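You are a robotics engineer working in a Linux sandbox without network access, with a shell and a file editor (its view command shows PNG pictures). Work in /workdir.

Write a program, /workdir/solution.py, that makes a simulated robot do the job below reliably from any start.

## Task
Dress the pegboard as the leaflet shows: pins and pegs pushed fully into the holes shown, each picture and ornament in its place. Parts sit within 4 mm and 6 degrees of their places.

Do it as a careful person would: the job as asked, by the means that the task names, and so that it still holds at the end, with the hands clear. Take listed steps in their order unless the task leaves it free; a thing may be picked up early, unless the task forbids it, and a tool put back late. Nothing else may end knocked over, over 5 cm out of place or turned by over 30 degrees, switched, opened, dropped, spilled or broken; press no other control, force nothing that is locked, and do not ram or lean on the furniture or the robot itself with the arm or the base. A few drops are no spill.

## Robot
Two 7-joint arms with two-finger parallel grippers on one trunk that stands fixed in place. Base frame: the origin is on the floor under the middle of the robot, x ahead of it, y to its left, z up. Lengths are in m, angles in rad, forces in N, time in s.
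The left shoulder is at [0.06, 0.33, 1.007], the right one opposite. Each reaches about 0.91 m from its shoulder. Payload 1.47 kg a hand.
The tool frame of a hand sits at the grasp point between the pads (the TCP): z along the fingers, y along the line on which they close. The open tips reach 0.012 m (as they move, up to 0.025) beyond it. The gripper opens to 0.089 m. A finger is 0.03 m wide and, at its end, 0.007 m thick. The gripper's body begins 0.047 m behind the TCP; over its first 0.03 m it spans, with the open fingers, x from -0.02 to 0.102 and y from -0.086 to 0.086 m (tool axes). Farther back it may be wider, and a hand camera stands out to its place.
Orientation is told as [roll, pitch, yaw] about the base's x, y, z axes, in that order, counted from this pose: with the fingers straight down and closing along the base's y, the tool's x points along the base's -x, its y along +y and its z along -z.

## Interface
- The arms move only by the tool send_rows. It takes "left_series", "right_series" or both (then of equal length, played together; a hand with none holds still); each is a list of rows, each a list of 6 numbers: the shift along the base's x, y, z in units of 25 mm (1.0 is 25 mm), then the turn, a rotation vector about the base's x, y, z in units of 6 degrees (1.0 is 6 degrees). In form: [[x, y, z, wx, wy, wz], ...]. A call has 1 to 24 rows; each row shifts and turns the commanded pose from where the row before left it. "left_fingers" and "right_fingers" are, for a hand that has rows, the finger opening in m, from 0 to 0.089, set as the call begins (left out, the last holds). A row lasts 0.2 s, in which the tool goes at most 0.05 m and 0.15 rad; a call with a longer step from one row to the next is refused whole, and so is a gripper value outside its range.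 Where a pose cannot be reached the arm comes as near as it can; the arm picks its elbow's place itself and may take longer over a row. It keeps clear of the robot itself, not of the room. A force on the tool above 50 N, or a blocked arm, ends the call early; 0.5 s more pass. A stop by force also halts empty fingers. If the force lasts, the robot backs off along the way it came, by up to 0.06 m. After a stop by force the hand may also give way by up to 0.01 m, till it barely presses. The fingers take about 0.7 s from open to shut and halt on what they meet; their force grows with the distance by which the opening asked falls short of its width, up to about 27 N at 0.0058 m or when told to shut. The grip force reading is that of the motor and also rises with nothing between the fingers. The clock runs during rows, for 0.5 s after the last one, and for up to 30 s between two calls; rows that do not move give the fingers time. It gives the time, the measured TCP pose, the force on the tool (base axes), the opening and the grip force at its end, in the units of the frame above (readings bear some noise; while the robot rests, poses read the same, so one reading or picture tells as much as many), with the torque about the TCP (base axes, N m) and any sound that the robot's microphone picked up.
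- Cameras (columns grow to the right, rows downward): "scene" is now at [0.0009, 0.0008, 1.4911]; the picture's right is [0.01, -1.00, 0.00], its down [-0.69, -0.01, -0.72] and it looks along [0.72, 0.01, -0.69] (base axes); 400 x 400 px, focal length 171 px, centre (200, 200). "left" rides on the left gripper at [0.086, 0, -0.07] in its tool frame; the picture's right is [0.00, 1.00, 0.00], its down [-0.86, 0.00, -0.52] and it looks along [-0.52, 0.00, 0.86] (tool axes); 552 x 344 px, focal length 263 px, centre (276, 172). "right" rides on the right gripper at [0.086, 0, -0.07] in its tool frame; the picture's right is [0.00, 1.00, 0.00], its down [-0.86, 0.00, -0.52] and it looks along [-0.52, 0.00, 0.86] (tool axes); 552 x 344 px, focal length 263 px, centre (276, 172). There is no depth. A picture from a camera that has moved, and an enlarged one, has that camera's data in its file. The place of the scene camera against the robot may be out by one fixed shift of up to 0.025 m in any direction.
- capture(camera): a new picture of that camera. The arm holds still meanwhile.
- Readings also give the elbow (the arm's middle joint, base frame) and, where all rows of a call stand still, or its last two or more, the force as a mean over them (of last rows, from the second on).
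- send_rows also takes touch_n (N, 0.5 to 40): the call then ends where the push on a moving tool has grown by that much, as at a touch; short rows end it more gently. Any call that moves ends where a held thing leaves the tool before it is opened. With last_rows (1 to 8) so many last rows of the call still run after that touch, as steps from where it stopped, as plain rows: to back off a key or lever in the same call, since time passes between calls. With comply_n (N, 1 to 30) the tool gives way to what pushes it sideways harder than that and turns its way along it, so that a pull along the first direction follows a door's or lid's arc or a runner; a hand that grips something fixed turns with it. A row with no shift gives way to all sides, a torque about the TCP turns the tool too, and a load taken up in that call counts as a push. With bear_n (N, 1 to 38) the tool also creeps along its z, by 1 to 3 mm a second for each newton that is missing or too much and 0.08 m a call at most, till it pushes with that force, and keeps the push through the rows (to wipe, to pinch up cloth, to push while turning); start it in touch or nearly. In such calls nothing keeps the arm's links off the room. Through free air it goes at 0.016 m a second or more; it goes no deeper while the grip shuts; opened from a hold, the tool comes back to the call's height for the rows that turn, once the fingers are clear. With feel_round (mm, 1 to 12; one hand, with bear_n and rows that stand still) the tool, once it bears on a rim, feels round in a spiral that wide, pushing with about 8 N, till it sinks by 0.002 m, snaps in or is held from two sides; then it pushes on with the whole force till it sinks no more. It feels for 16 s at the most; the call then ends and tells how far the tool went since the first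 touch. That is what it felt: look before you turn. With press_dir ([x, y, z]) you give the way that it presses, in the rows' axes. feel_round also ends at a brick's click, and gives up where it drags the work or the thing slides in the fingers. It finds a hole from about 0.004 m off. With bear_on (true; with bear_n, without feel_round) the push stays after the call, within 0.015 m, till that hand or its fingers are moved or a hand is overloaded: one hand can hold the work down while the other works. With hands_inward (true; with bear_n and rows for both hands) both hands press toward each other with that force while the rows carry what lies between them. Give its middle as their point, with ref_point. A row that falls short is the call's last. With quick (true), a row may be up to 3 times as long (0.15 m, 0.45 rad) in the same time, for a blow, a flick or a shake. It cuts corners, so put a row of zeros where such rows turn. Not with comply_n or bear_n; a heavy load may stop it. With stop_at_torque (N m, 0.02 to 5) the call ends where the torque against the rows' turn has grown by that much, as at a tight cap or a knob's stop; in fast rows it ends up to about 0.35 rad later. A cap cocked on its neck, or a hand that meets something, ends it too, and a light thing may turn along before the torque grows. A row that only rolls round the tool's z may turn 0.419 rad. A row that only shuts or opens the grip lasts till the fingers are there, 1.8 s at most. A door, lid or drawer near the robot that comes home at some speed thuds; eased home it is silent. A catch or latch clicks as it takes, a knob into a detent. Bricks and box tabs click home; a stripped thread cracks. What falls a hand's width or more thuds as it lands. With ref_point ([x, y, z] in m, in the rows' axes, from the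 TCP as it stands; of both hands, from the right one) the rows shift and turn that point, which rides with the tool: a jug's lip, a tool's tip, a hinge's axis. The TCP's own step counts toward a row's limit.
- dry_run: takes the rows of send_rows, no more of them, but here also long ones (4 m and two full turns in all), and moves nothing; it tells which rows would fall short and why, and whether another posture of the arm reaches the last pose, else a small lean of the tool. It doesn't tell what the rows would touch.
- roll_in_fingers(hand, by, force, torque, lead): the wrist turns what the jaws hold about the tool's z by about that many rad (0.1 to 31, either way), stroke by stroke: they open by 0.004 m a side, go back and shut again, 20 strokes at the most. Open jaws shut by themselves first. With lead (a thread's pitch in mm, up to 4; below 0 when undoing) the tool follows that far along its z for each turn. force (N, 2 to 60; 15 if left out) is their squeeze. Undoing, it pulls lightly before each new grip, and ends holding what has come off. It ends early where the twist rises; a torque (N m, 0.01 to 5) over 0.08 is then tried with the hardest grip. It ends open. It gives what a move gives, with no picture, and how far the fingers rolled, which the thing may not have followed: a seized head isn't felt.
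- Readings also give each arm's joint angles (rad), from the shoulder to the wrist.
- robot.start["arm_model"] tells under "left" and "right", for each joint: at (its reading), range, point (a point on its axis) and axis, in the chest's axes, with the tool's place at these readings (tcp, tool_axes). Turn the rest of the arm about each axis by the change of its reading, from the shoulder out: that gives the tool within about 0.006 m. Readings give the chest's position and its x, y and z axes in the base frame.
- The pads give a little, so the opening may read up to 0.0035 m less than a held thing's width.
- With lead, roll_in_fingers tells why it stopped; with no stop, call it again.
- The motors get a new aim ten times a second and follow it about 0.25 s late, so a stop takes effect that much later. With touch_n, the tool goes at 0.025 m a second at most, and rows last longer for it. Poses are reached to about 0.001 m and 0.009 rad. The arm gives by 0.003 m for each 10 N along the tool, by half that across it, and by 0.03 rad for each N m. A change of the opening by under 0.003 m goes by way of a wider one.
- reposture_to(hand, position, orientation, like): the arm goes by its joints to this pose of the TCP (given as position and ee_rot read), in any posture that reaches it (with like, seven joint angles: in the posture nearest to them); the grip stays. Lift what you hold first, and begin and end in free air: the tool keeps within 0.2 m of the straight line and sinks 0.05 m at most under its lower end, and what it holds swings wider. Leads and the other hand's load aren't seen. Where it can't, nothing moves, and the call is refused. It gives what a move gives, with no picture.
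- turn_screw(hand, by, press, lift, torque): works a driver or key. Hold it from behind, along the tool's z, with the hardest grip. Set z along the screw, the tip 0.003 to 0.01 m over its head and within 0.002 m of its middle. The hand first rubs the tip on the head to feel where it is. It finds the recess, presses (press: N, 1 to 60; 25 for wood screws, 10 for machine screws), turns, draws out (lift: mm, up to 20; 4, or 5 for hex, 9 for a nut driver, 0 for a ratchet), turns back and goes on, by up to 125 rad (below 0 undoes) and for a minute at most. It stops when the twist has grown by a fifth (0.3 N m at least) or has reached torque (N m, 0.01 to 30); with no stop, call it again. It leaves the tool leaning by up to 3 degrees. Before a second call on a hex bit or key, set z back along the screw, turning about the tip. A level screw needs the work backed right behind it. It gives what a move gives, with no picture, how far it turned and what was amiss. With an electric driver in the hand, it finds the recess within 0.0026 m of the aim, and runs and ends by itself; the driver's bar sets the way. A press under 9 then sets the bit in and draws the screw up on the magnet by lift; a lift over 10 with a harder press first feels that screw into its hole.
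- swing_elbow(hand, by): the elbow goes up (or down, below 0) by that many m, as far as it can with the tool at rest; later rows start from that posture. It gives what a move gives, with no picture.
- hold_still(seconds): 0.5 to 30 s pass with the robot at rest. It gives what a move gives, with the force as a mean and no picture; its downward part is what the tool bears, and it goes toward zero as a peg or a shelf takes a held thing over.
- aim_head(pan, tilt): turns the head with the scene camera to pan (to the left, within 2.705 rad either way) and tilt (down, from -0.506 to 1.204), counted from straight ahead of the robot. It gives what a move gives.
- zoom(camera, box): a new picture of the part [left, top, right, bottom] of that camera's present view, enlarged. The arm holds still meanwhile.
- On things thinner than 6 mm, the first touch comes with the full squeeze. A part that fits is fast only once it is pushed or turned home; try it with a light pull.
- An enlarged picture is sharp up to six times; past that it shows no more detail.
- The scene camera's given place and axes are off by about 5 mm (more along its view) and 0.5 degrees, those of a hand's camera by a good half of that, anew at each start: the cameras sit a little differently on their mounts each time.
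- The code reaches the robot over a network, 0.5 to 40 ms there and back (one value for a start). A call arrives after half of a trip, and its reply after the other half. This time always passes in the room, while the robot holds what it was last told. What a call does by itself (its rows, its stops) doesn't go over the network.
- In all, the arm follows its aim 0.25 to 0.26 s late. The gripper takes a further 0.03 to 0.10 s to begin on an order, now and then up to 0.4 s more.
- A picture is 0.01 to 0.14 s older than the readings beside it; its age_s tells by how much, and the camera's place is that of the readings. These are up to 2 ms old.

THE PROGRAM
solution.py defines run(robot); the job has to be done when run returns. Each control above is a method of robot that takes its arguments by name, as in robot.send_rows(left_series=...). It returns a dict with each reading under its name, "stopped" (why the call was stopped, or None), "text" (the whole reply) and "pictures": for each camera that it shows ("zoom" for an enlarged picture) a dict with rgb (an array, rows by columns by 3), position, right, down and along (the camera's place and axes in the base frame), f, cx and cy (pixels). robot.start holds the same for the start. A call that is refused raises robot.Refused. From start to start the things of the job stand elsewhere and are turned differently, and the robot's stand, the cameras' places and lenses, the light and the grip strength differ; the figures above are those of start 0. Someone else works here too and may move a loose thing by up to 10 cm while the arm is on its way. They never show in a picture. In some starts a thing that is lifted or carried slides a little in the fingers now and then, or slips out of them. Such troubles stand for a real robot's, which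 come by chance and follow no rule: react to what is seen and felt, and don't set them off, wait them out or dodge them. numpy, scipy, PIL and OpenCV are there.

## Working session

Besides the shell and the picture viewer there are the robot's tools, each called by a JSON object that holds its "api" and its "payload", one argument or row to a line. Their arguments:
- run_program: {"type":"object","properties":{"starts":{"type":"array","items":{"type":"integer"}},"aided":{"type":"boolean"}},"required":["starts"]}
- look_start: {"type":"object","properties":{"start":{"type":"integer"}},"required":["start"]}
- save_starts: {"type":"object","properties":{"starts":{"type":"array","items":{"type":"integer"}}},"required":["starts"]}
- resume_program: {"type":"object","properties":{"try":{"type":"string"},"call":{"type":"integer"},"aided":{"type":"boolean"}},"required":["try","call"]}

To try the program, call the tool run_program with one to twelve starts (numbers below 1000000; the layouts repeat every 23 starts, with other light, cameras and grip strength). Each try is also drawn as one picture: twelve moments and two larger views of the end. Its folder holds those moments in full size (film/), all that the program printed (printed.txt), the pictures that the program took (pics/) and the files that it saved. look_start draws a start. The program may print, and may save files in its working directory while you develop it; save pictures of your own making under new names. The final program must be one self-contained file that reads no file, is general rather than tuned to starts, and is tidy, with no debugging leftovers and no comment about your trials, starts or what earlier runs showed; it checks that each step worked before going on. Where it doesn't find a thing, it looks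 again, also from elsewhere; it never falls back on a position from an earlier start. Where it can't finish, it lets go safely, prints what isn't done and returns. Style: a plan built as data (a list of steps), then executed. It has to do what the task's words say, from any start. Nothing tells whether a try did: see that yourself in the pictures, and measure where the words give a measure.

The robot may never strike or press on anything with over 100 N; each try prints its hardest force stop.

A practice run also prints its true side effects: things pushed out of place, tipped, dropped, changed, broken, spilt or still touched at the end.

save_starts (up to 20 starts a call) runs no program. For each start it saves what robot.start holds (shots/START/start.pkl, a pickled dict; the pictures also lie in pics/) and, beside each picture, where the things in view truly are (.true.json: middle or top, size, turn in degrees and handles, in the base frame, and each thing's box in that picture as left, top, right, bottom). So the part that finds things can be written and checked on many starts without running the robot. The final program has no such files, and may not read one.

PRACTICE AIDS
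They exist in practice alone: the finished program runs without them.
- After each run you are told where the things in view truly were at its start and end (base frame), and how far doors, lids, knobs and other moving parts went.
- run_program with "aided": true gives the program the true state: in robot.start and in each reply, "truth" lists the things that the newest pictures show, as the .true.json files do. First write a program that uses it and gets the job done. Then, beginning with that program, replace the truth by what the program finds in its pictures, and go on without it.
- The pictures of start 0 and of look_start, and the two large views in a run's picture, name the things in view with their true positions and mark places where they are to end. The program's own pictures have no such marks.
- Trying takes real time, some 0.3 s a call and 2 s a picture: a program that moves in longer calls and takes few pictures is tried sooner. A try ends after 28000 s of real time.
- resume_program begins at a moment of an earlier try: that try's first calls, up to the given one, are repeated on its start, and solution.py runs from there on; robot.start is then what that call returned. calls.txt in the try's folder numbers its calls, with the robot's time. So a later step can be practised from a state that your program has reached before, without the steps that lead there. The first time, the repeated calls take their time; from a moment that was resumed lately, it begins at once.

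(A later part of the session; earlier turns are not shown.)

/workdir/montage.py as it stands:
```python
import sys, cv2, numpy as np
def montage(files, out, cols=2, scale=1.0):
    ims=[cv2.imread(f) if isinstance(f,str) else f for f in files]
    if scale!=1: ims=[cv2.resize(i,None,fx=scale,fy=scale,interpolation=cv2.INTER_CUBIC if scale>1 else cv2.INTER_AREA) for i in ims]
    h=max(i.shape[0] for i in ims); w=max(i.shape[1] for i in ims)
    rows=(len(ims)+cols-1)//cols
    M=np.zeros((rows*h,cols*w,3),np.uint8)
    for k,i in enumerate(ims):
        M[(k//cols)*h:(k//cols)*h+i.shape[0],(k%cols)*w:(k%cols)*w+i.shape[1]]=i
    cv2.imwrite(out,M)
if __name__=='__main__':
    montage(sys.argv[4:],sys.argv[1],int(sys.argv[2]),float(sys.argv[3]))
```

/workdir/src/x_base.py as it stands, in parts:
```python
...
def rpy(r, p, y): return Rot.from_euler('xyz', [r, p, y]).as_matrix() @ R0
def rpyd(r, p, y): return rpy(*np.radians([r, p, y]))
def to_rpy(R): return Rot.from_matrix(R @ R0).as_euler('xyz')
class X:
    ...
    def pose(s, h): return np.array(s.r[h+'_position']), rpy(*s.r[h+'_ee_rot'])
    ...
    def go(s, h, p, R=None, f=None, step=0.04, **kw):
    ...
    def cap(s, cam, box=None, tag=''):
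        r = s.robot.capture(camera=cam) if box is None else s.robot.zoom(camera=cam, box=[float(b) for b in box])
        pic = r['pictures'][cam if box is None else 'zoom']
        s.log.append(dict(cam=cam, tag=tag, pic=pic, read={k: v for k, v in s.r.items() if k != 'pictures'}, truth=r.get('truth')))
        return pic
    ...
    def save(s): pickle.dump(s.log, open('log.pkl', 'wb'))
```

View /workdir/v/b.png

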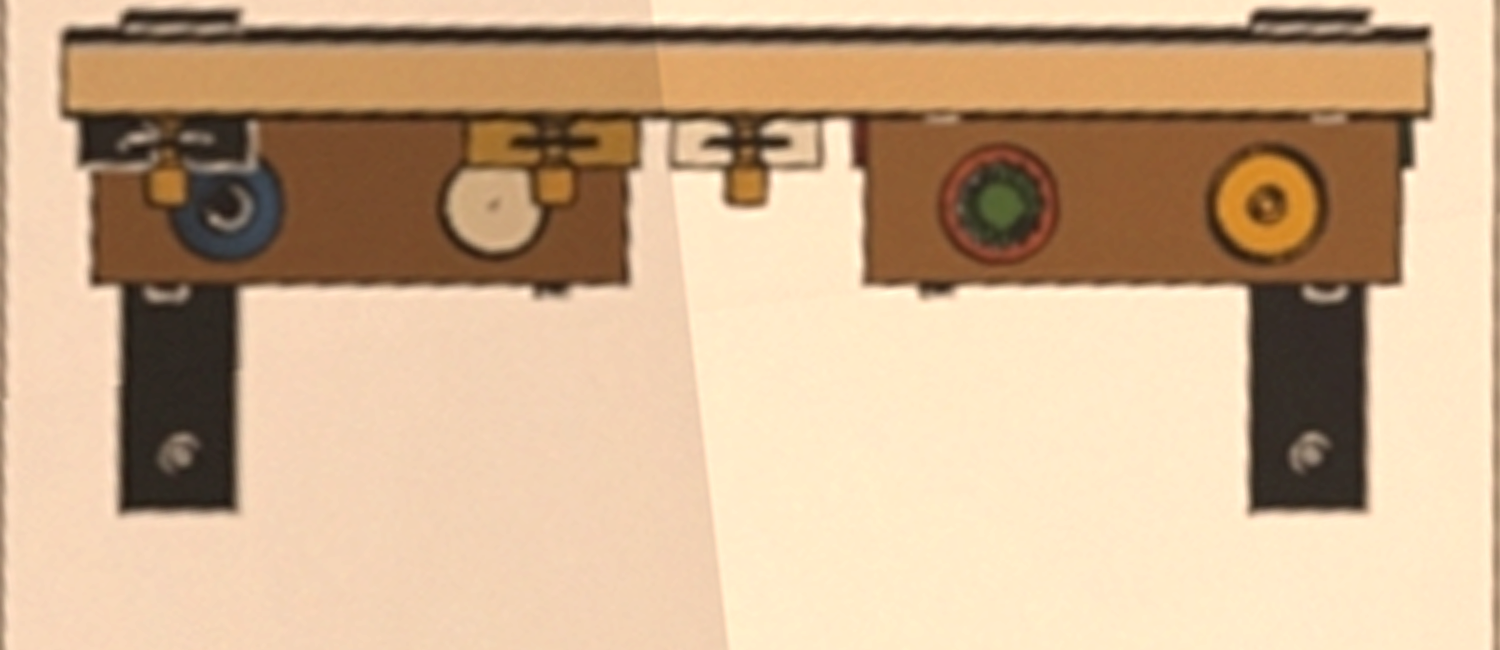

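```bash
cd /workdir
cat src/x_base.py > solution.py; cat >> solution.py <<'EOF'
def look(c, target, up):
    a = np.array(target)-np.array(c); a /= np.linalg.norm(a)
    r = np.cross(up, a); r /= np.linalg.norm(r); d = np.cross(a, r)
    C = np.array([[0,1,0],[-.857,0,-.516],[-.516,0,.857]])
    R = np.array([r,d,a]).T @ C
    return np.array(c) - R @ [0.086,0,-0.07], R
def run(robot):
    x = X(robot); path=[]
    def slow(h, p, R, n):
        rows = x.rows(h, p, R, n=2*n)
        for i in range(n):
            x.r = robot.send_rows(**{h+'_series': rows[2*i:2*i+2]})
            path.append((h, x.r[h+'_joint angles'], x.pose(h), x.r['stopped']))
        x.go(h, p, R)
    x.go('left', [0.35, 0.45, 1.15], rpyd(0, 0, 0))
    x.go('right', [0.55, -0.2, 1.05], rpyd(0, 0, 0))
    slow('right', [0.55, -0.2, 1.05], rpyd(0, 0, 90), 6)
    slow('right', [0.55, -0.2, 1.05], rpyd(0, 0, 179), 6)
    x.cap('scene', [150,60,350,260])
    Rh = np.array([[0,0,1],[0,-1,0],[1,0,0]],float)
    slow('right', [0.70, -0.15, 1.0], Rh, 8)
    x.cap('scene', [150,80,350,280])
    x.go('left', *look([0.50,0.30,1.05],[0.55,-0.15,1.0],[0,0,1]))
    x.r = robot.hold_still(seconds=0.5)
    x.cap('left'); x.cap('left',[150,90,420,260])
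    x.go('right', [0.70, -0.15, 1.0], Rh @ Rot.from_rotvec([0,0,np.pi/2]).as_matrix())
    x.r = robot.hold_still(seconds=0.5)
    x.cap('left'); x.cap('left',[150,90,420,260])
    x.go('right', [0.70, -0.15, 1.0], None, f=0.02)
    x.r = robot.hold_still(seconds=0.5)
    x.cap('left',[150,90,420,260])
    x.go('right', [0.70, -0.15, 1.0], Rh @ Rot.from_rotvec([0,0,-0.1]).as_matrix())
    x.go('right', [0.70, -0.15, 1.0], Rh @ Rot.from_rotvec([0,0,-np.pi/2]).as_matrix())
    x.r = robot.hold_still(seconds=0.5)
    x.cap('left'); x.cap('left',[150,90,420,260])
    print(robot.dry_run(right_series=[[20,0,0,0,0,0]]))
    pickle.dump(path, open('path.pkl','wb'))
    x.save()
EOF
```

```text
(no output)
```

{"api": "run_program", "payload": {
  "starts": [2]
}}

```text
start 2: the program crashed; ended at 19 s after 18 calls; force stops 0; side effects: none; picture: runs/008_start2/film.png
truly, at the start (base frame, m): black shelf peg middle [0.592, -0.298, 0.794], turned -87.0 degrees; black shelf peg middle [0.595, -0.346, 0.794], turned -87.0 degrees; black shelf peg middle [0.597, -0.394, 0.794], turned -87.0 degrees; black shelf peg middle [0.6, -0.441, 0.794], turned -87.0 degrees; little oak shelf middle [0.579, -0.147, 0.749], turned -88.0 degrees; little oak shelf middle [0.662, -0.138, 0.749], turned -86.0 degrees; brass picture pin middle [0.727, -0.199, 0.766], turned -90.0 degrees; black-framed fern miniature middle [0.603, 0.26, 0.748], turned -95.0 degrees; brass picture pin middle [0.561, -0.513, 0.766], turned -174.0 degrees; gold-framed house miniature middle [0.581, 0.099, 0.748], turned -87.0 degrees; brass picture pin middle [0.663, -0.314, 0.748], turned -1.0 degrees; white-framed pear miniature middle [0.576, 0.02, 0.748], turned -92.0 degrees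; brass picture pin middle [0.761, -0.314, 0.748], turned -179.0 degrees; red-framed boat miniature middle [0.598, 0.359, 0.748], turned -108.0 degrees; brass picture pin middle [0.65, -0.328, 0.766], turned 112.0 degrees; green-framed poppy miniature middle [0.601, 0.175, 0.748], turned -90.0 degrees
truly, at the end (base frame, m): black shelf peg middle [0.592, -0.298, 0.794], turned -87.0 degrees; black shelf peg middle [0.595, -0.346, 0.794], turned -87.0 degrees; black shelf peg middle [0.597, -0.394, 0.794], turned -87.0 degrees; black shelf peg middle [0.6, -0.441, 0.794], turned -87.0 degrees; little oak shelf middle [0.579, -0.147, 0.749], turned -88.0 degrees; little oak shelf middle [0.662, -0.138, 0.749], turned -86.0 degrees; brass picture pin middle [0.727, -0.199, 0.766], turned -90.0 degrees; black-framed fern miniature middle [0.603, 0.26, 0.748], turned -95.0 degrees; brass picture pin middle [0.561, -0.513, 0.766], turned -174.0 degrees; gold-framed house miniature middle [0.581, 0.099, 0.748], turned -87.0 degrees; brass picture pin middle [0.663, -0.314, 0.748], turned -1.0 degrees; white-framed pear miniature middle [0.576, 0.02, 0.748], turned -92.0 degrees; brass picture pin middle [0.761, -0.314, 0.748], turned -179.0 degrees; red-framed boat miniature middle [0.598, 0.359, 0.748], turned -108.0 degrees; brass picture pin middle [0.65, -0.328, 0.766], turned 112.0 degrees; green-framed poppy miniature middle [0.601, 0.175, 0.748], turned -90.0 degrees
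left err mm [ 2.1 -2.6 -0.7] deg 0.13 q [0.757, -0.754, -0.654, 1.955, -0.44, 1.803, -3.004] F [0.4, -1.3, 1.0] w 0.0889
right err mm [ 0.7 -0.6 -0.8] deg 0.0 q [1.169, 0.166, -0.993, 1.688, 0.143, 1.365, -2.988] F [-0.2, -0.5, -0.5] w 0.0889
right err mm [-1.8  0.9 -0.7] deg 32.71 q [-0.517, 1.545, 2.358, 1.571, -1.529, 2.358, -3.058] F [-0.8, -0.6, 0.4] w 0.0889
right err mm [-1.8  0.9 -0.7] deg 121.7 q [-0.517, 1.545, 2.358, 1.571, -1.529, 2.358, -3.058] F [0.3, 0.4, 0.0] w 0.0889
Traceback (most recent call last):
  File "solution.py", line 59, in run
    slow('right', [0.70, -0.15, 1.0], Rh, 8)
    ~~~~^^^^^^^^^^^^^^^^^^^^^^^^^^^^^^^^^^^^
  File "solution.py", line 50, in slow
    x.r = robot.send_rows(**{h+'_series': rows[2*i:2*i+2]})
          ~~~~~~~~~~~~~~~^^^^^^^^^^^^^^^^^^^^^^^^^^^^^^^^^^
Refused: row 1 steps farther than a row can; nothing moved
```

```bash
cd /workdir; python3 - <<'EOF'
import pickle, cv2, numpy as np
from montage import montage
L=pickle.load(open('runs/008_start2/log.pkl','rb'))
ims=[cv2.rotate(l['pic']['rgb'][:,:,::-1].copy(),cv2.ROTATE_180) if l['cam']!='scene' else l['pic']['rgb'][:,:,::-1] for l in L]
montage(ims,'v/a.png',3,1.0)
EOF
```

```text
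Traceback (most recent call last):
  File "<stdin>", line 3, in <module>
FileNotFoundError: [Errno 2] No such file or directory: 'runs/008_start2/log.pkl'
```

View /workdir/v/a.png

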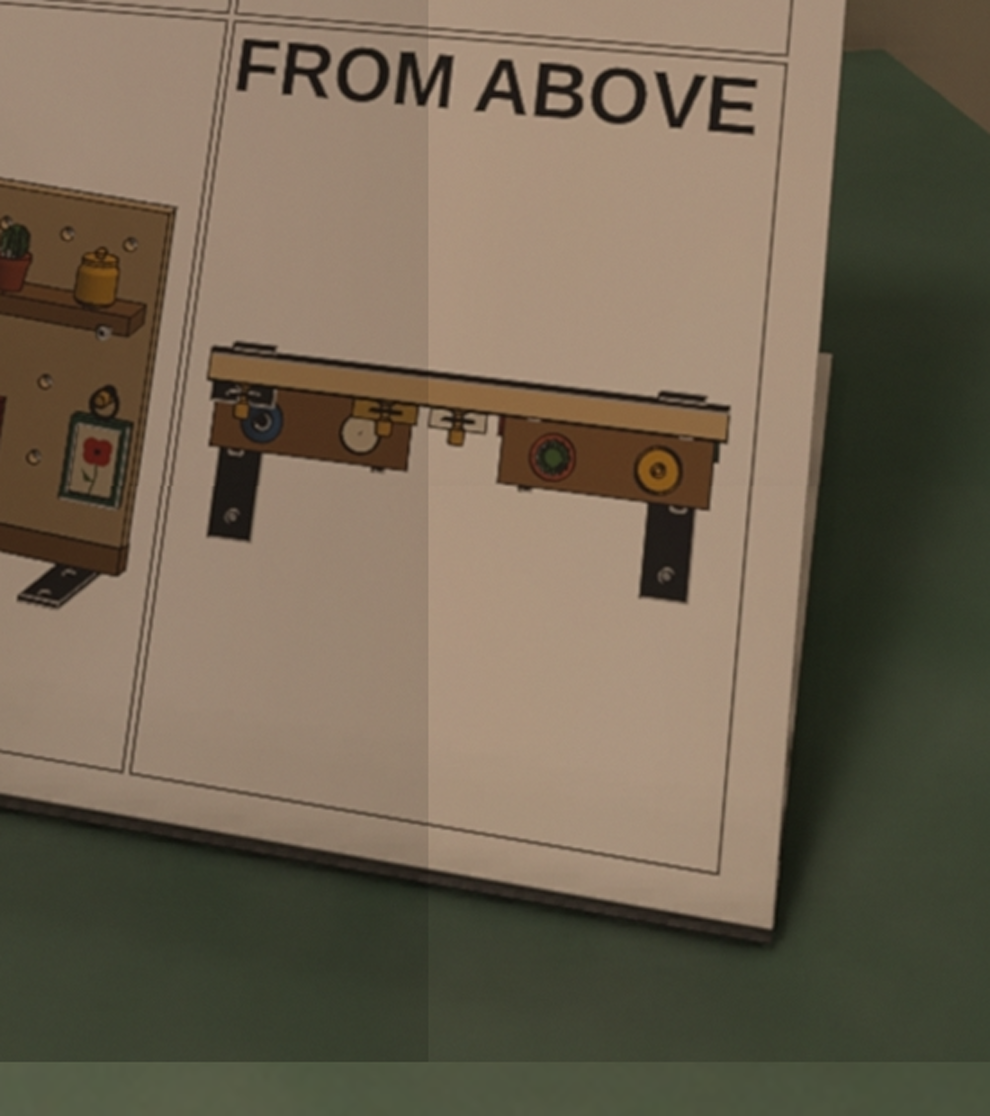

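```bash
cd /workdir; python3 - <<'EOF'
import pickle, numpy as np
from scipy.spatial.transform import Rotation as Rot
np.set_printoptions(precision=4,suppress=True,linewidth=150)
for s in (0,5):
  d=pickle.load(open(f'shots/{s}/start.pkl','rb'))
  for h in ('left','right'):
    m=d['arm_model'][h]; P=np.array(m['point']); A=np.array(m['axis']); A/=np.linalg.norm(A,axis=1)[:,None]; t=np.array(m['tcp']); T=np.array(m['tool_axes']).T
    for j in range(7):
        R=Rot.from_rotvec(-A[j]*m['at'][j]).as_matrix()
        P[j+1:]=(P[j+1:]-P[j])@R.T+P[j]; A[j+1:]=A[j+1:]@R.T; t=R@(t-P[j])+P[j]; T=R@T
    if s==0: print(h); print(np.c_[P,A]); print(T)
    print(t, d['chest position'])
EOF
```

```text
left
[[ 0.06    0.33    0.      0.      0.     -1.    ]
 [ 0.06    0.33    0.     -0.0001  1.      0.    ]
 [ 0.06    0.33    0.293  -0.     -0.     -1.    ]
 [ 0.1126  0.33    0.293  -0.      1.      0.    ]
 [ 0.0351  0.33    0.6355  0.     -0.     -1.    ]
 [ 0.0351  0.33    0.6355  0.0001  1.      0.0001]
 [-0.0409  0.33    0.7325  0.0001  0.     -1.    ]]
[[-1.     -0.0001 -0.0001]
 [ 0.0001 -1.     -0.    ]
 [-0.0001 -0.      1.    ]]
[-0.0409  0.33    0.8823] [0.0002, -0.0, 1.0071]
right
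[[ 0.06   -0.33    0.      0.      0.      1.    ]
 [ 0.06   -0.33    0.     -0.0001  1.      0.    ]
 [ 0.06   -0.33    0.293  -0.     -0.      1.    ]
 [ 0.1125 -0.33    0.293  -0.      1.      0.    ]
 [ 0.0351 -0.33    0.6355  0.     -0.      1.    ]
 [ 0.0351 -0.33    0.6355 -0.0001  1.     -0.    ]
 [-0.0409 -0.33    0.7325 -0.0001 -0.0001  1.    ]]
[[-1.      0.0001 -0.0001]
 [-0.0001 -1.     -0.0001]
 [-0.0001 -0.0001  1.    ]]
[-0.041  -0.33    0.8823] [0.0002, -0.0, 1.0071]
[-0.0409  0.3298  0.8823] [-0.0001, 0.0, 1.0071]
[-0.0411 -0.33    0.8823] [-0.0001, 0.0, 1.0071]
```

```bash
cd /workdir; cat > src/x_kin.py <<'EOF'
def rot_z(a):
    a = np.asarray(a, float); c, s, o = np.cos(a), np.sin(a), np.zeros_like(a)
    return np.stack([c, -s, o, s, c, o, o, o, o + 1], -1).reshape(a.shape + (3, 3))
def rot_y(a):
    a = np.asarray(a, float); c, s, o = np.cos(a), np.sin(a), np.zeros_like(a)
    return np.stack([c, o, s, o, o + 1, o, -s, o, c], -1).reshape(a.shape + (3, 3))
def wrap(a): return (a + np.pi) % (2 * np.pi) - np.pi
class Chain:
    def __init__(self, model, chest):
        points, axes = np.array(model['point']), np.array(model['axis'])
        axes /= np.linalg.norm(axes, axis=1, keepdims=True)
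        points = np.vstack([points, model['tcp']])
        for j, q in enumerate(model['at']):
            back = Rot.from_rotvec(-q * axes[j])
            points[j + 1:] = back.apply(points[j + 1:] - points[j]) + points[j]
            axes[j:] = back.apply(axes[j:])
        self.sign = np.sign(axes[0, 2]); self.shoulder = points[0] + chest
        self.upper, self.fore, self.hand = [(points[b] - points[a]) * [1, 0, 1] for a, b in ((0, 3), (3, 5), (5, 7))]
        self.low, self.high = np.array(model['range']).T
    def frames(self, q):
        q = np.atleast_2d(q); s = self.sign
        r3 = rot_z(s * q[:, 0]) @ rot_y(q[:, 1]) @ rot_z(s * q[:, 2])
        r4 = r3 @ rot_y(q[:, 3]); r5 = r4 @ rot_z(s * q[:, 4]); r6 = r5 @ rot_y(q[:, 5])
        elbow = self.shoulder + r3 @ self.upper; wrist = elbow + r4 @ self.fore
        return dict(elbow=elbow, wrist=wrist, r3=r3, r4=r4, r5=r5, r6=r6, tcp=wrist + r6 @ self.hand, tool=r6 @ rot_z(s * q[:, 6] + np.pi))
    def solve(self, p, R, count=120, margin=0.1):
        s = self.sign; q7 = np.linspace(self.low[6], self.high[6], count)
        r6 = R @ rot_z(-s * q7 - np.pi); d = p - r6 @ self.hand - self.shoulder
        a, b = np.linalg.norm(self.upper), np.linalg.norm(self.fore)
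        c = ((d ** 2).sum(1) - a * a - b * b) / (2 * a * b)
        q4 = np.arccos(np.clip(c, -1, 1)) + np.arctan2(self.upper[0], self.upper[2]) - np.arctan2(self.fore[0], self.fore[2])
        d4 = rot_y(-q4) @ self.upper + self.fore; d6 = np.einsum('nij,ni->nj', r6, d)
        k = d4[:, 2] / np.hypot(d6[:, 0], d6[:, 2]); ok = (abs(c) < 1) & (abs(k) < 1); out = []
        for side in (1, -1):
            q6 = np.arctan2(-d6[:, 0], d6[:, 2]) + side * np.arccos(np.clip(k, -1, 1))
            r5 = r6 @ rot_y(-q6); d5 = np.einsum('nij,ni->nj', r5, d)
            q5 = np.arctan2(d4[:, 1], d4[:, 0]) - np.arctan2(d5[:, 1], d5[:, 0])
            r3 = r5 @ rot_z(-q5) @ rot_y(-q4)
            q1, q2, q3 = np.arctan2(r3[:, 1, 2], r3[:, 0, 2]), np.arccos(np.clip(r3[:, 2, 2], -1, 1)), np.arctan2(r3[:, 2, 1], -r3[:, 2, 0])
            for flip in (0, np.pi):
                out.append(np.stack([wrap(s * q1 + flip), q2 * np.cos(flip), wrap(s * q3 + flip), q4, wrap(s * q5), (q6 + 2.4) % (2 * np.pi) - 2.4, q7], 1)[ok])
        q = np.concatenate(out)
        return q[((q > self.low + margin) & (q < self.high - margin)).all(1)]
EOF
cat src/x_base.py src/x_kin.py > xk.py; python3 - <<'EOF'
from xk import *
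np.set_printoptions(precision=3,suppress=True,linewidth=150)
d=pickle.load(open('shots/0/start.pkl','rb'))
for h in ('left','right'):
    c=Chain(d['arm_model'][h],d['chest position']); f=c.frames(d[h+'_joint angles']); print(f['tcp'],d[h+'_position'],f['tool'][0].ravel())
Rh = np.array([[0,0,1],[0,-1,0],[1,0,0]],float)
for name,p,R in (('horiz up',[0.78,-0.15,0.9],Rh),('horiz up far left',[0.78,0.2,0.9],Rh),('down near',[0.6,-0.3,0.8],rpyd(0,0,0)),('down far',[0.6,-0.3,0.8],rpyd(0,0,180))):
    q=c.solve(np.array(p),R,count=40); f=c.frames(q); print(name,len(q),abs(f['tcp']-p).max(),abs(f['tool']-R).max())
    m=(q[:,1]<0)&(f['elbow'][:,2]>1.0)|(q[:,1]>0)&(f['elbow'][:,2]>1.0)&(abs(q[:,2])<2)&False
    print(np.c_[q,f['elbow'],f['wrist']][m][::2])
EOF
```

```text
[[0.377 0.106 1.221]] [0.377, 0.1061, 1.2213] [-1.     0.    -0.002  0.     1.     0.001  0.002  0.001 -1.   ]
[[ 0.356 -0.164  1.152]] [0.3557, -0.1635, 1.1524] [-1.     0.001  0.     0.001  1.    -0.    -0.    -0.    -1.   ]
horiz up 66 4.440892098500626e-16 7.828811583034805e-16
[[-2.125 -0.947  2.309  1.718 -2.577  0.701 -2.898  0.229 -0.131  1.15   0.533 -0.132  0.974]
 [-1.938 -1.213  2.012  1.669 -2.548  0.535 -2.584  0.206 -0.084  1.089  0.533 -0.11   0.965]
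 [-1.858 -1.461  1.818  1.62  -2.582  0.396 -2.271  0.192 -0.064  1.027  0.533 -0.092  0.949]
 [ 2.941 -1.438 -2.112  1.508  0.009 -1.269 -1.018  0.357 -0.344  1.019  0.533 -0.085  0.86 ]
 [-2.503 -1.132  2.776  1.601  0.529 -1.036  0.078  0.301 -0.175  1.087  0.533 -0.156  0.824]
 [-2.27  -1.253  2.418  1.649  0.588 -0.918  0.392  0.274 -0.13   1.061  0.533 -0.179  0.83 ]
 [-2.111 -1.417  2.142  1.699  0.583 -0.806  0.705  0.249 -0.101  1.024  0.533 -0.199  0.842]]Traceback (most recent call last):
  File "<stdin>", line 8, in <module>
    return umr_maximum(a, axis, None, out, keepdims, initial, where)
ValueError: zero-size array to reduction operation maximum which has no identity
```

```bash
cd /workdir; cat src/x_base.py src/x_kin.py > solution.py; cat >> solution.py <<'EOF'
def look(c, target, up):
    a = np.array(target)-np.array(c); a /= np.linalg.norm(a)
    r = np.cross(up, a); r /= np.linalg.norm(r); d = np.cross(a, r)
    C = np.array([[0,1,0],[-.857,0,-.516],[-.516,0,.857]])
    R = np.array([r,d,a]).T @ C
    return np.array(c) - R @ [0.086,0,-0.07], R
def run(robot):
    np.set_printoptions(precision=3,suppress=True,linewidth=150)
    x = X(robot); path=[]
    C = {h: Chain(robot.start['arm_model'][h], robot.start['chest position']) for h in ('left','right')}
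    def jump(h, p, R, pref=None):
        q = C[h].solve(np.array(p), R, margin=0.2); q0 = np.array(x.r[h+'_joint angles']); f = C[h].frames(q)
        cost = np.linalg.norm(q-q0, axis=1)*0.3 - 5*f['elbow'][:,2] if pref is None else pref(q, f)
        q = q[cost.argmin()]; t = x.r['clock']
        try:
            x.r = robot.reposture_to(hand=h, position=list(map(float,p)), orientation=list(map(float,to_rpy(R))), like=list(map(float,q)))
            print('jump', q, '->', x.r[h+'_joint angles'], round(x.r['clock']-t,1), x.r['stopped'], x.pose(h)[0]-p)
        except robot.Refused as e: print('refused', q0, q, e)
    def slow(h, p, R, n):
        rows = x.rows(h, p, R, n=2*n)
        for i in range(n):
            x.r = robot.send_rows(**{h+'_series': rows[2*i:2*i+2]})
            print('   ', x.r[h+'_joint angles'], x.r[h+'_elbow'])
    def shots(*boxes):
        x.r = robot.hold_still(seconds=0.5)
        for b in boxes: x.cap('left', b)
    try:
        x.go('left', [0.35, 0.45, 1.15], rpyd(0, 0, 0))
        jump('right', [0.55, -0.2, 1.05], rpyd(0, 0, 180))
        print(x.r['text'].split('\n')[-6:])
        slow('right', [0.62, -0.3, 0.92], rpyd(0, 0, 180), 3)
        slow('right', [0.55, -0.2, 1.05], rpyd(0, 0, 180), 3)
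        Rh = np.array([[0,0,1],[0,-1,0],[1,0,0]],float)
        P = [0.70, -0.15, 1.0]
        jump('right', P, Rh, lambda q,f: abs(f['wrist'][:,2]-1.03)*10+(f['wrist'][:,1]>-0.15)*5-f['elbow'][:,2]+0.1*np.linalg.norm(q-x.r['right_joint angles'],axis=1))
        x.cap('scene', [150,80,350,280])
        slow('right', [0.72, -0.15, 0.95], Rh, 3)
        slow('right', P, Rh, 3)
        jump('left', *look([0.50,0.30,1.05],[0.55,-0.15,1.0],[0,0,1]))
        shots(None, [150,90,420,260])
        x.go('right', P, Rh @ Rot.from_rotvec([0,0,-np.pi/2*np.sign(x.r['right_joint angles'][6])]).as_matrix())
        shots([150,90,420,260])
        x.go('right', P, None, f=0.02)
        shots([150,90,420,260])
        jump('right', P, Rh, lambda q,f: -f['wrist'][:,2]*10-f['elbow'][:,2]+0.1*np.linalg.norm(q-x.r['right_joint angles'],axis=1))
        shots(None, [150,90,420,260])
        jump('right', np.array(P)+[0.005,0,0], Rh, lambda q,f: np.linalg.norm(q-x.r['right_joint angles'],axis=1))
        print(robot.dry_run(right_series=[[20,0,0,0,0,0]])['text'])
    finally:
        x.save()
EOF
```

```text
(no output)
```

{"api": "run_program", "payload": {
  "starts": [2]
}}

```text
start 2: the program ran to its end; ended at 38 s after 32 calls; force stops 0; side effects: none; picture: runs/009_start2/film.png
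truly, at the start (base frame, m): black shelf peg middle [0.592, -0.298, 0.794], turned -87.0 degrees; black shelf peg middle [0.595, -0.346, 0.794], turned -87.0 degrees; black shelf peg middle [0.597, -0.394, 0.794], turned -87.0 degrees; black shelf peg middle [0.6, -0.441, 0.794], turned -87.0 degrees; little oak shelf middle [0.579, -0.147, 0.749], turned -88.0 degrees; little oak shelf middle [0.662, -0.138, 0.749], turned -86.0 degrees; brass picture pin middle [0.727, -0.199, 0.766], turned -90.0 degrees; black-framed fern miniature middle [0.603, 0.26, 0.748], turned -95.0 degrees; brass picture pin middle [0.561, -0.513, 0.766], turned -174.0 degrees; gold-framed house miniature middle [0.581, 0.099, 0.748], turned -87.0 degrees; brass picture pin middle [0.663, -0.314, 0.748], turned -1.0 degrees; white-framed pear miniature middle [0.576, 0.02, 0.748], turned -92.0 degrees; brass picture pin middle [0.761, -0.314, 0.748], turned -179.0 degrees; red-framed boat miniature middle [0.598, 0.359, 0.748], turned -108.0 degrees; brass picture pin middle [0.65, -0.328, 0.766], turned 112.0 degrees; green-framed poppy miniature middle [0.601, 0.175, 0.748], turned -90.0 degrees
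truly, at the end (base frame, m): black shelf peg middle [0.592, -0.298, 0.794], turned -87.0 degrees; black shelf peg middle [0.595, -0.346, 0.794], turned -87.0 degrees; black shelf peg middle [0.597, -0.394, 0.794], turned -87.0 degrees; black shelf peg middle [0.6, -0.441, 0.794], turned -87.0 degrees; little oak shelf middle [0.579, -0.147, 0.749], turned -88.0 degrees; little oak shelf middle [0.662, -0.138, 0.749], turned -86.0 degrees; brass picture pin middle [0.727, -0.199, 0.766], turned -90.0 degrees; black-framed fern miniature middle [0.603, 0.26, 0.748], turned -95.0 degrees; brass picture pin middle [0.561, -0.513, 0.766], turned -174.0 degrees; gold-framed house miniature middle [0.581, 0.099, 0.748], turned -87.0 degrees; brass picture pin middle [0.663, -0.314, 0.748], turned -1.0 degrees; white-framed pear miniature middle [0.576, 0.02, 0.748], turned -92.0 degrees; brass picture pin middle [0.761, -0.314, 0.748], turned -179.0 degrees; red-framed boat miniature middle [0.598, 0.359, 0.748], turned -108.0 degrees; brass picture pin middle [0.65, -0.328, 0.766], turned 112.0 degrees; green-framed poppy miniature middle [0.601, 0.175, 0.748], turned -90.0 degrees
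, 1.2544]
    [0.813, 0.312, -0.789, 1.758, 0.239, 1.169, -0.045] [0.1724, -0.2634, 1.2747]
    [0.899, 0.208, -0.78, 1.738, 0.152, 1.257, 0.08] [0.1487, -0.2759, 1.2877]
    [0.962, 0.129, -0.75, 1.693, 0.091, 1.351, 0.201] [0.1325, -0.2862, 1.2944]
solution.py:116: UserWarning: Gimbal lock detected. Setting third angle to zero since it is not possible to uniquely determine all angles.
  jump('right', P, Rh, lambda q,f: abs(f['wrist'][:,2]-1.03)*10+(f['wrist'][:,1]>-0.15)*5-f['elbow'][:,2]+0.1*np.linalg.norm(q-x.r['right_joint angles'],axis=1))
jump [ 2.353 -0.787 -1.859  2.17  -2.836  1.163  2.233] -> [2.335, -0.829, -1.831, 2.173, -2.845, 1.176, 2.196] 4.1 None [-0. -0. -0.]
    [2.372, -0.867, -1.878, 2.15, -2.885, 1.19, 2.203] [0.2637, -0.4567, 1.1875]
    [2.41, -0.906, -1.922, 2.122, -2.92, 1.203, 2.208] [0.2707, -0.4562, 1.174]
    [2.443, -0.949, -1.969, 2.094, -2.974, 1.21, 2.22] [0.2837, -0.4517, 1.1607]
    [2.41, -0.897, -1.93, 2.126, -2.932, 1.197, 2.224] [0.2715, -0.4511, 1.1756]
    [2.375, -0.862, -1.883, 2.15, -2.885, 1.189, 2.203] [0.2649, -0.4561, 1.185]
    [2.332, -0.829, -1.833, 2.176, -2.852, 1.175, 2.192] [0.2529, -0.4568, 1.1973]
jump [ 0.609 -0.161 -0.656  2.1    0.877  1.248  1.309] -> [0.511, -0.15, -0.567, 2.098, 0.892, 1.264, 1.3] 5.5 None [-0.    -0.    -0.001]
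right err mm [-1.   0.3  1.3] deg 0.15 q [2.628, -0.456, -2.19, 2.145, -2.724, 1.037, 0.955] F [0.2, 0.1, -0.5] w 0.0889
right err mm [0.5 0.  0.5] deg 0.11 q [2.63, -0.464, -2.192, 2.142, -2.728, 1.04, 0.955] F [0.1, 0.4, -0.1] w 0.0197
solution.py:126: UserWarning: Gimbal lock detected. Setting third angle to zero since it is not possible to uniquely determine all angles.
  jump('right', P, Rh, lambda q,f: -f['wrist'][:,2]*10-f['elbow'][:,2]+0.1*np.linalg.norm(q-x.r['right_joint angles'],axis=1))
jump [ 2.762 -0.4   -2.339  2.136 -2.704  1.008  2.592] -> [2.628, -0.464, -2.19, 2.142, -2.721, 1.037, 2.522] 2.5 None [ 0. -0.  0.]
solution.py:128: UserWarning: Gimbal lock detected. Setting third angle to zero since it is not possible to uniquely determine all angles.
  jump('right', np.array(P)+[0.005,0,0], Rh, lambda q,f: np.linalg.norm(q-x.r['right_joint angles'],axis=1))
jump [ 2.598 -0.504 -2.155  2.128 -2.739  1.049  2.49 ] -> [2.55, -0.539, -2.098, 2.129, -2.745, 1.059, 2.452] 0.9 None [-0.  0. -0.]
right hand would fall short: row 1 (row 1: joint 1 at its end (1 is at the shoulder); short by 0.258 m and 0.0 rad; no clear posture reaches the last pose from here)
```

```bash
cd /workdir; python3 - <<'EOF'
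import pickle, cv2, numpy as np
from montage import montage
L=pickle.load(open('runs/009_start2/log.pkl','rb'))
ims=[cv2.rotate(l['pic']['rgb'][:,:,::-1].copy(),cv2.ROTATE_180) if l['cam']!='scene' else l['pic']['rgb'][:,:,::-1] for l in L]
montage(ims,'v/a.png',3,1.0)
EOF
```

```text
(no output)
```

View /workdir/v/a.png

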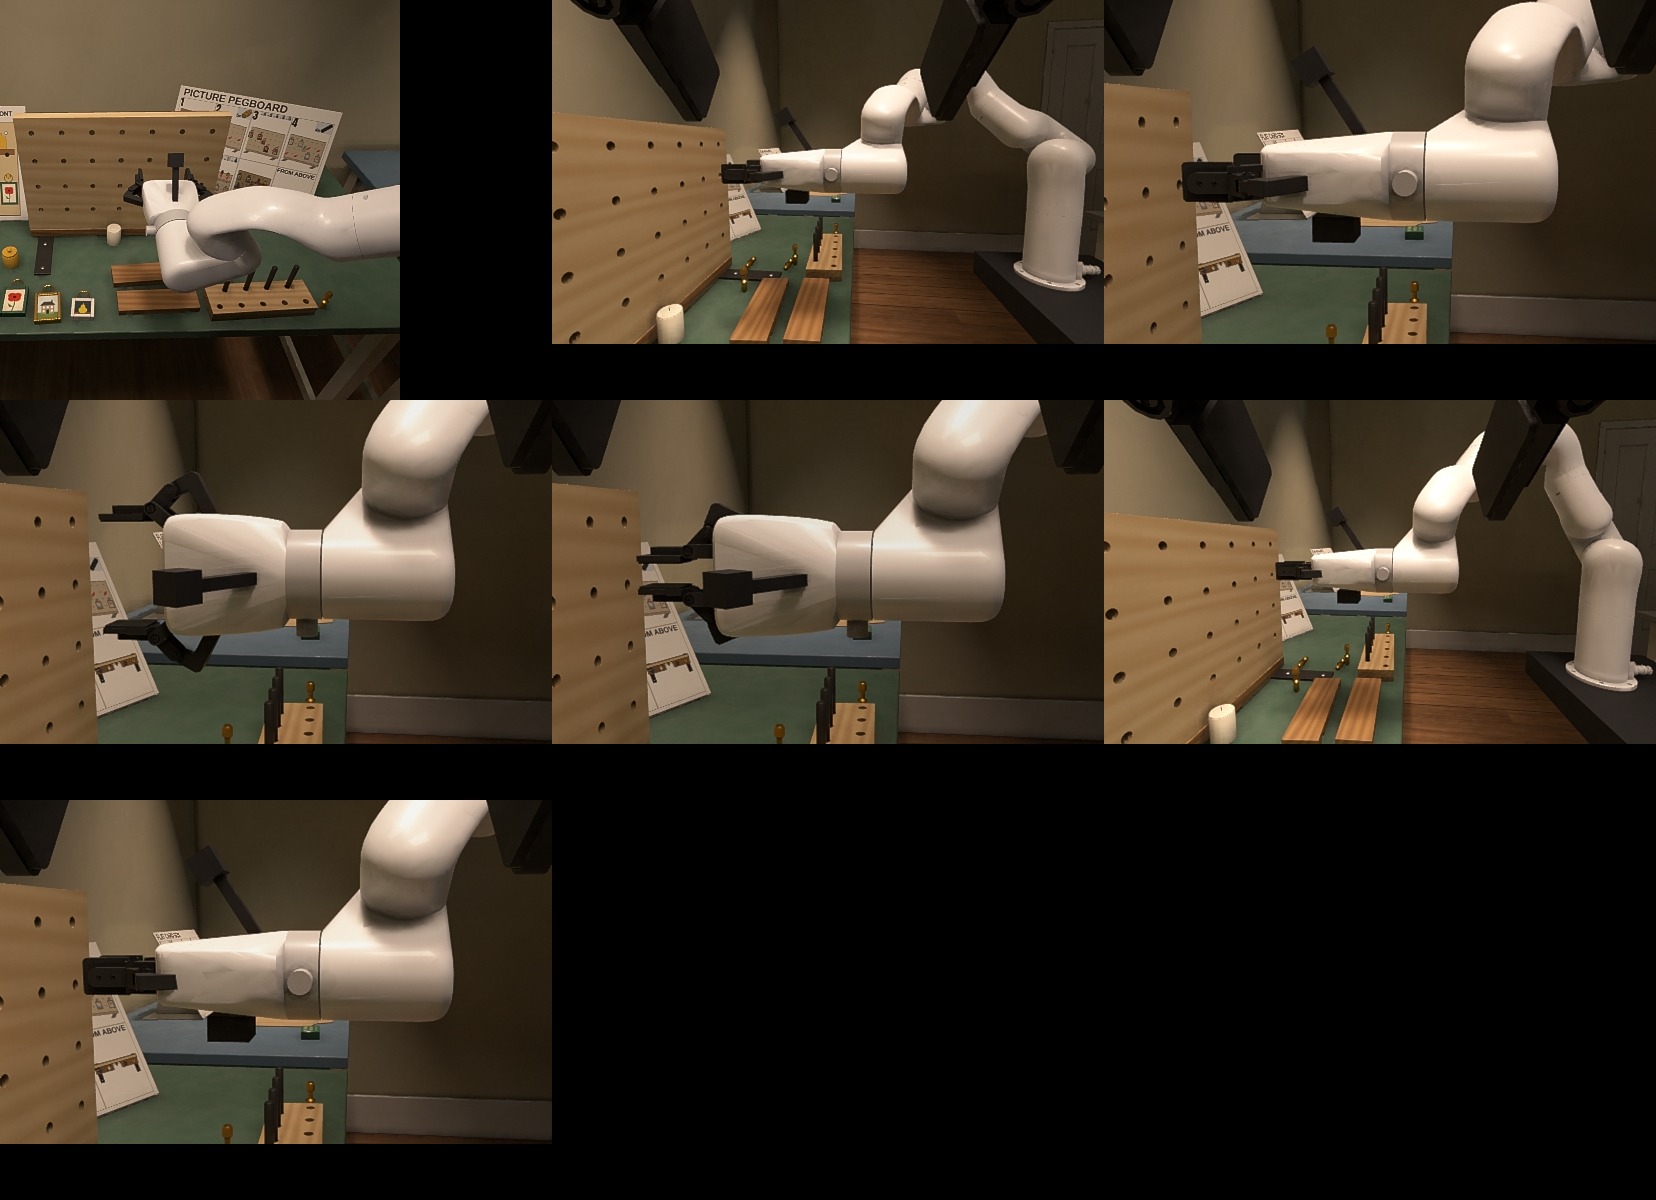

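```bash
cd /workdir; cat > t_shape.py <<'EOF'
from xk import *
from montage import montage
d=pickle.load(open('shots/2/start.pkl','rb')); c=Chain(d['arm_model']['right'],d['chest position'])
L=pickle.load(open('runs/009_start2/log.pkl','rb'))
def tip_depth(w): return -0.0299 + np.sqrt(0.055**2-(w/2-0.009)**2)
def hand_balls(w):
    tip=tip_depth(w); b=[]
    for s in (1,-1):
        for x in (-0.0115,0,0.0115):
            b+=[(x,s*(w/2+0.0035),tip-0.0035,0.0037),(x,s*(w/2+0.0035),tip-0.011,0.0037)]
        for x in (-0.009,0.009):
            b+=[(x,s*(w/2+0.006),tip-0.021,0.0068),(x,s*(w/2+0.008),tip-0.032,0.008),(x*0.6,s*(w/2+0.013),tip-0.046,0.011)]
        b+=[(0,s*(w/2+0.027),tip-0.061,0.013),(0,s*(w/4+0.031),tip/2-0.076,0.012)]
        b+=[(0,s*0.034,-0.066,0.024),(0,s*0.024,-0.092,0.033),(0,s*0.045,-0.135,0.012)]
    b+=[(0,0,-0.066,0.024),(0,0,-0.125,0.044),(0,0,-0.16,0.043),(0,0,-0.195,0.043),(0,0,-0.23,0.046)]
    b+=[(0.087,0,-0.072,0.021),(0.066,0,-0.088,0.009),(0.05,0,-0.1,0.009)]
    return np.array(b)
def arm_balls(q):
    f=c.frames(q); W=f['wrist'][0]; E=f['elbow'][0]; a6=f['r6'][0][:,1]; r5=f['r5'][0]; r6=f['r6'][0]; a4=f['r4'][0][:,1]
    b=[(*(W+s*0.03*a6),0.052) for s in (1,-1)]+[(*(W+r6@[-0.04,0,0.025]),0.05)]
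    b+=[(*(W-r5[:,2]*t),0.065) for t in (0.07,0.14,0.21,0.28)]+[(*E,0.08)]
    b+=[(*(c.shoulder+(E-c.shoulder)*t),0.075) for t in (0.33,0.66)]
    return np.array(b)
ims=[]
for l in [L[0],L[2],L[3],L[4],L[5],L[6]]:
    pic=l['pic']; im=cv2.resize(pic['rgb'][:,:,::-1],None,fx=1.5,fy=1.5); r=l['read']; R=rpy(*r['right_ee_rot']); t=np.array(r['right_position'])
    b=hand_balls(r['right_grip_width']); b[:,:3]=b[:,:3]@R.T+t; b=np.vstack([b,arm_balls(r['right_joint angles'])])
    q=(b[:,:3]-pic['position'])@np.array([pic['right'],pic['down'],pic['along']]).T
    for p,rad in zip(q,b[:,3]):
        cv2.circle(im,(int(1.5*16*(pic['cx']+pic['f']*p[0]/p[2])),int(1.5*16*(pic['cy']+pic['f']*p[1]/p[2]))),int(1.5*16*pic['f']*rad/p[2]),(0,255,0),1,cv2.LINE_AA,4)
    ims.append(im[:516] if l['cam']=='scene' else cv2.rotate(im,cv2.ROTATE_180))
montage(ims,'v/a.png',2)
EOF
python3 t_shape.py; head -8 runs/009_start2/printed.txt
```

```text
left err mm [ 1.7 -2.4 -0.6] deg 0.18 q [0.756, -0.754, -0.653, 1.957, -0.44, 1.803, -3.004] F [-0.2, -0.2, -0.2] w 0.0889
jump [ 1.058  0.139 -0.86   1.69   0.108  1.361  0.18 ] -> [0.934, 0.119, -0.723, 1.695, 0.08, 1.354, 0.204] 3.7 None [ 0.    -0.001 -0.   ]
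['right_gripper_force: 0.1', 'right_joint angles: [0.934, 0.119, -0.723, 1.695, 0.08, 1.354, 0.204]', 'right_elbow: [0.1346, -0.2927, 1.2937]', 'chest position: [0.0, 0.0001, 1.0072]', 'chest axes: [[1.0, 0.0, 0.0], [0.0, 1.0, 0.0], [0.0, 0.0, 1.0]]', 'head pan, tilt: [-0.017, 0.756]']
    [0.923, 0.222, -0.819, 1.733, 0.171, 1.264, 0.065] [0.1483, -0.2727, 1.2846]
    [0.812, 0.333, -0.805, 1.735, 0.258, 1.185, -0.063] [0.1748, -0.2611, 1.2712]
    [0.696, 0.449, -0.764, 1.723, 0.34, 1.114, -0.182] [0.2079, -0.2528, 1.2544]
    [0.813, 0.312, -0.789, 1.758, 0.239, 1.169, -0.045] [0.1724, -0.2634, 1.2747]
    [0.899, 0.208, -0.78, 1.738, 0.152, 1.257, 0.08] [0.1487, -0.2759, 1.2877]
```

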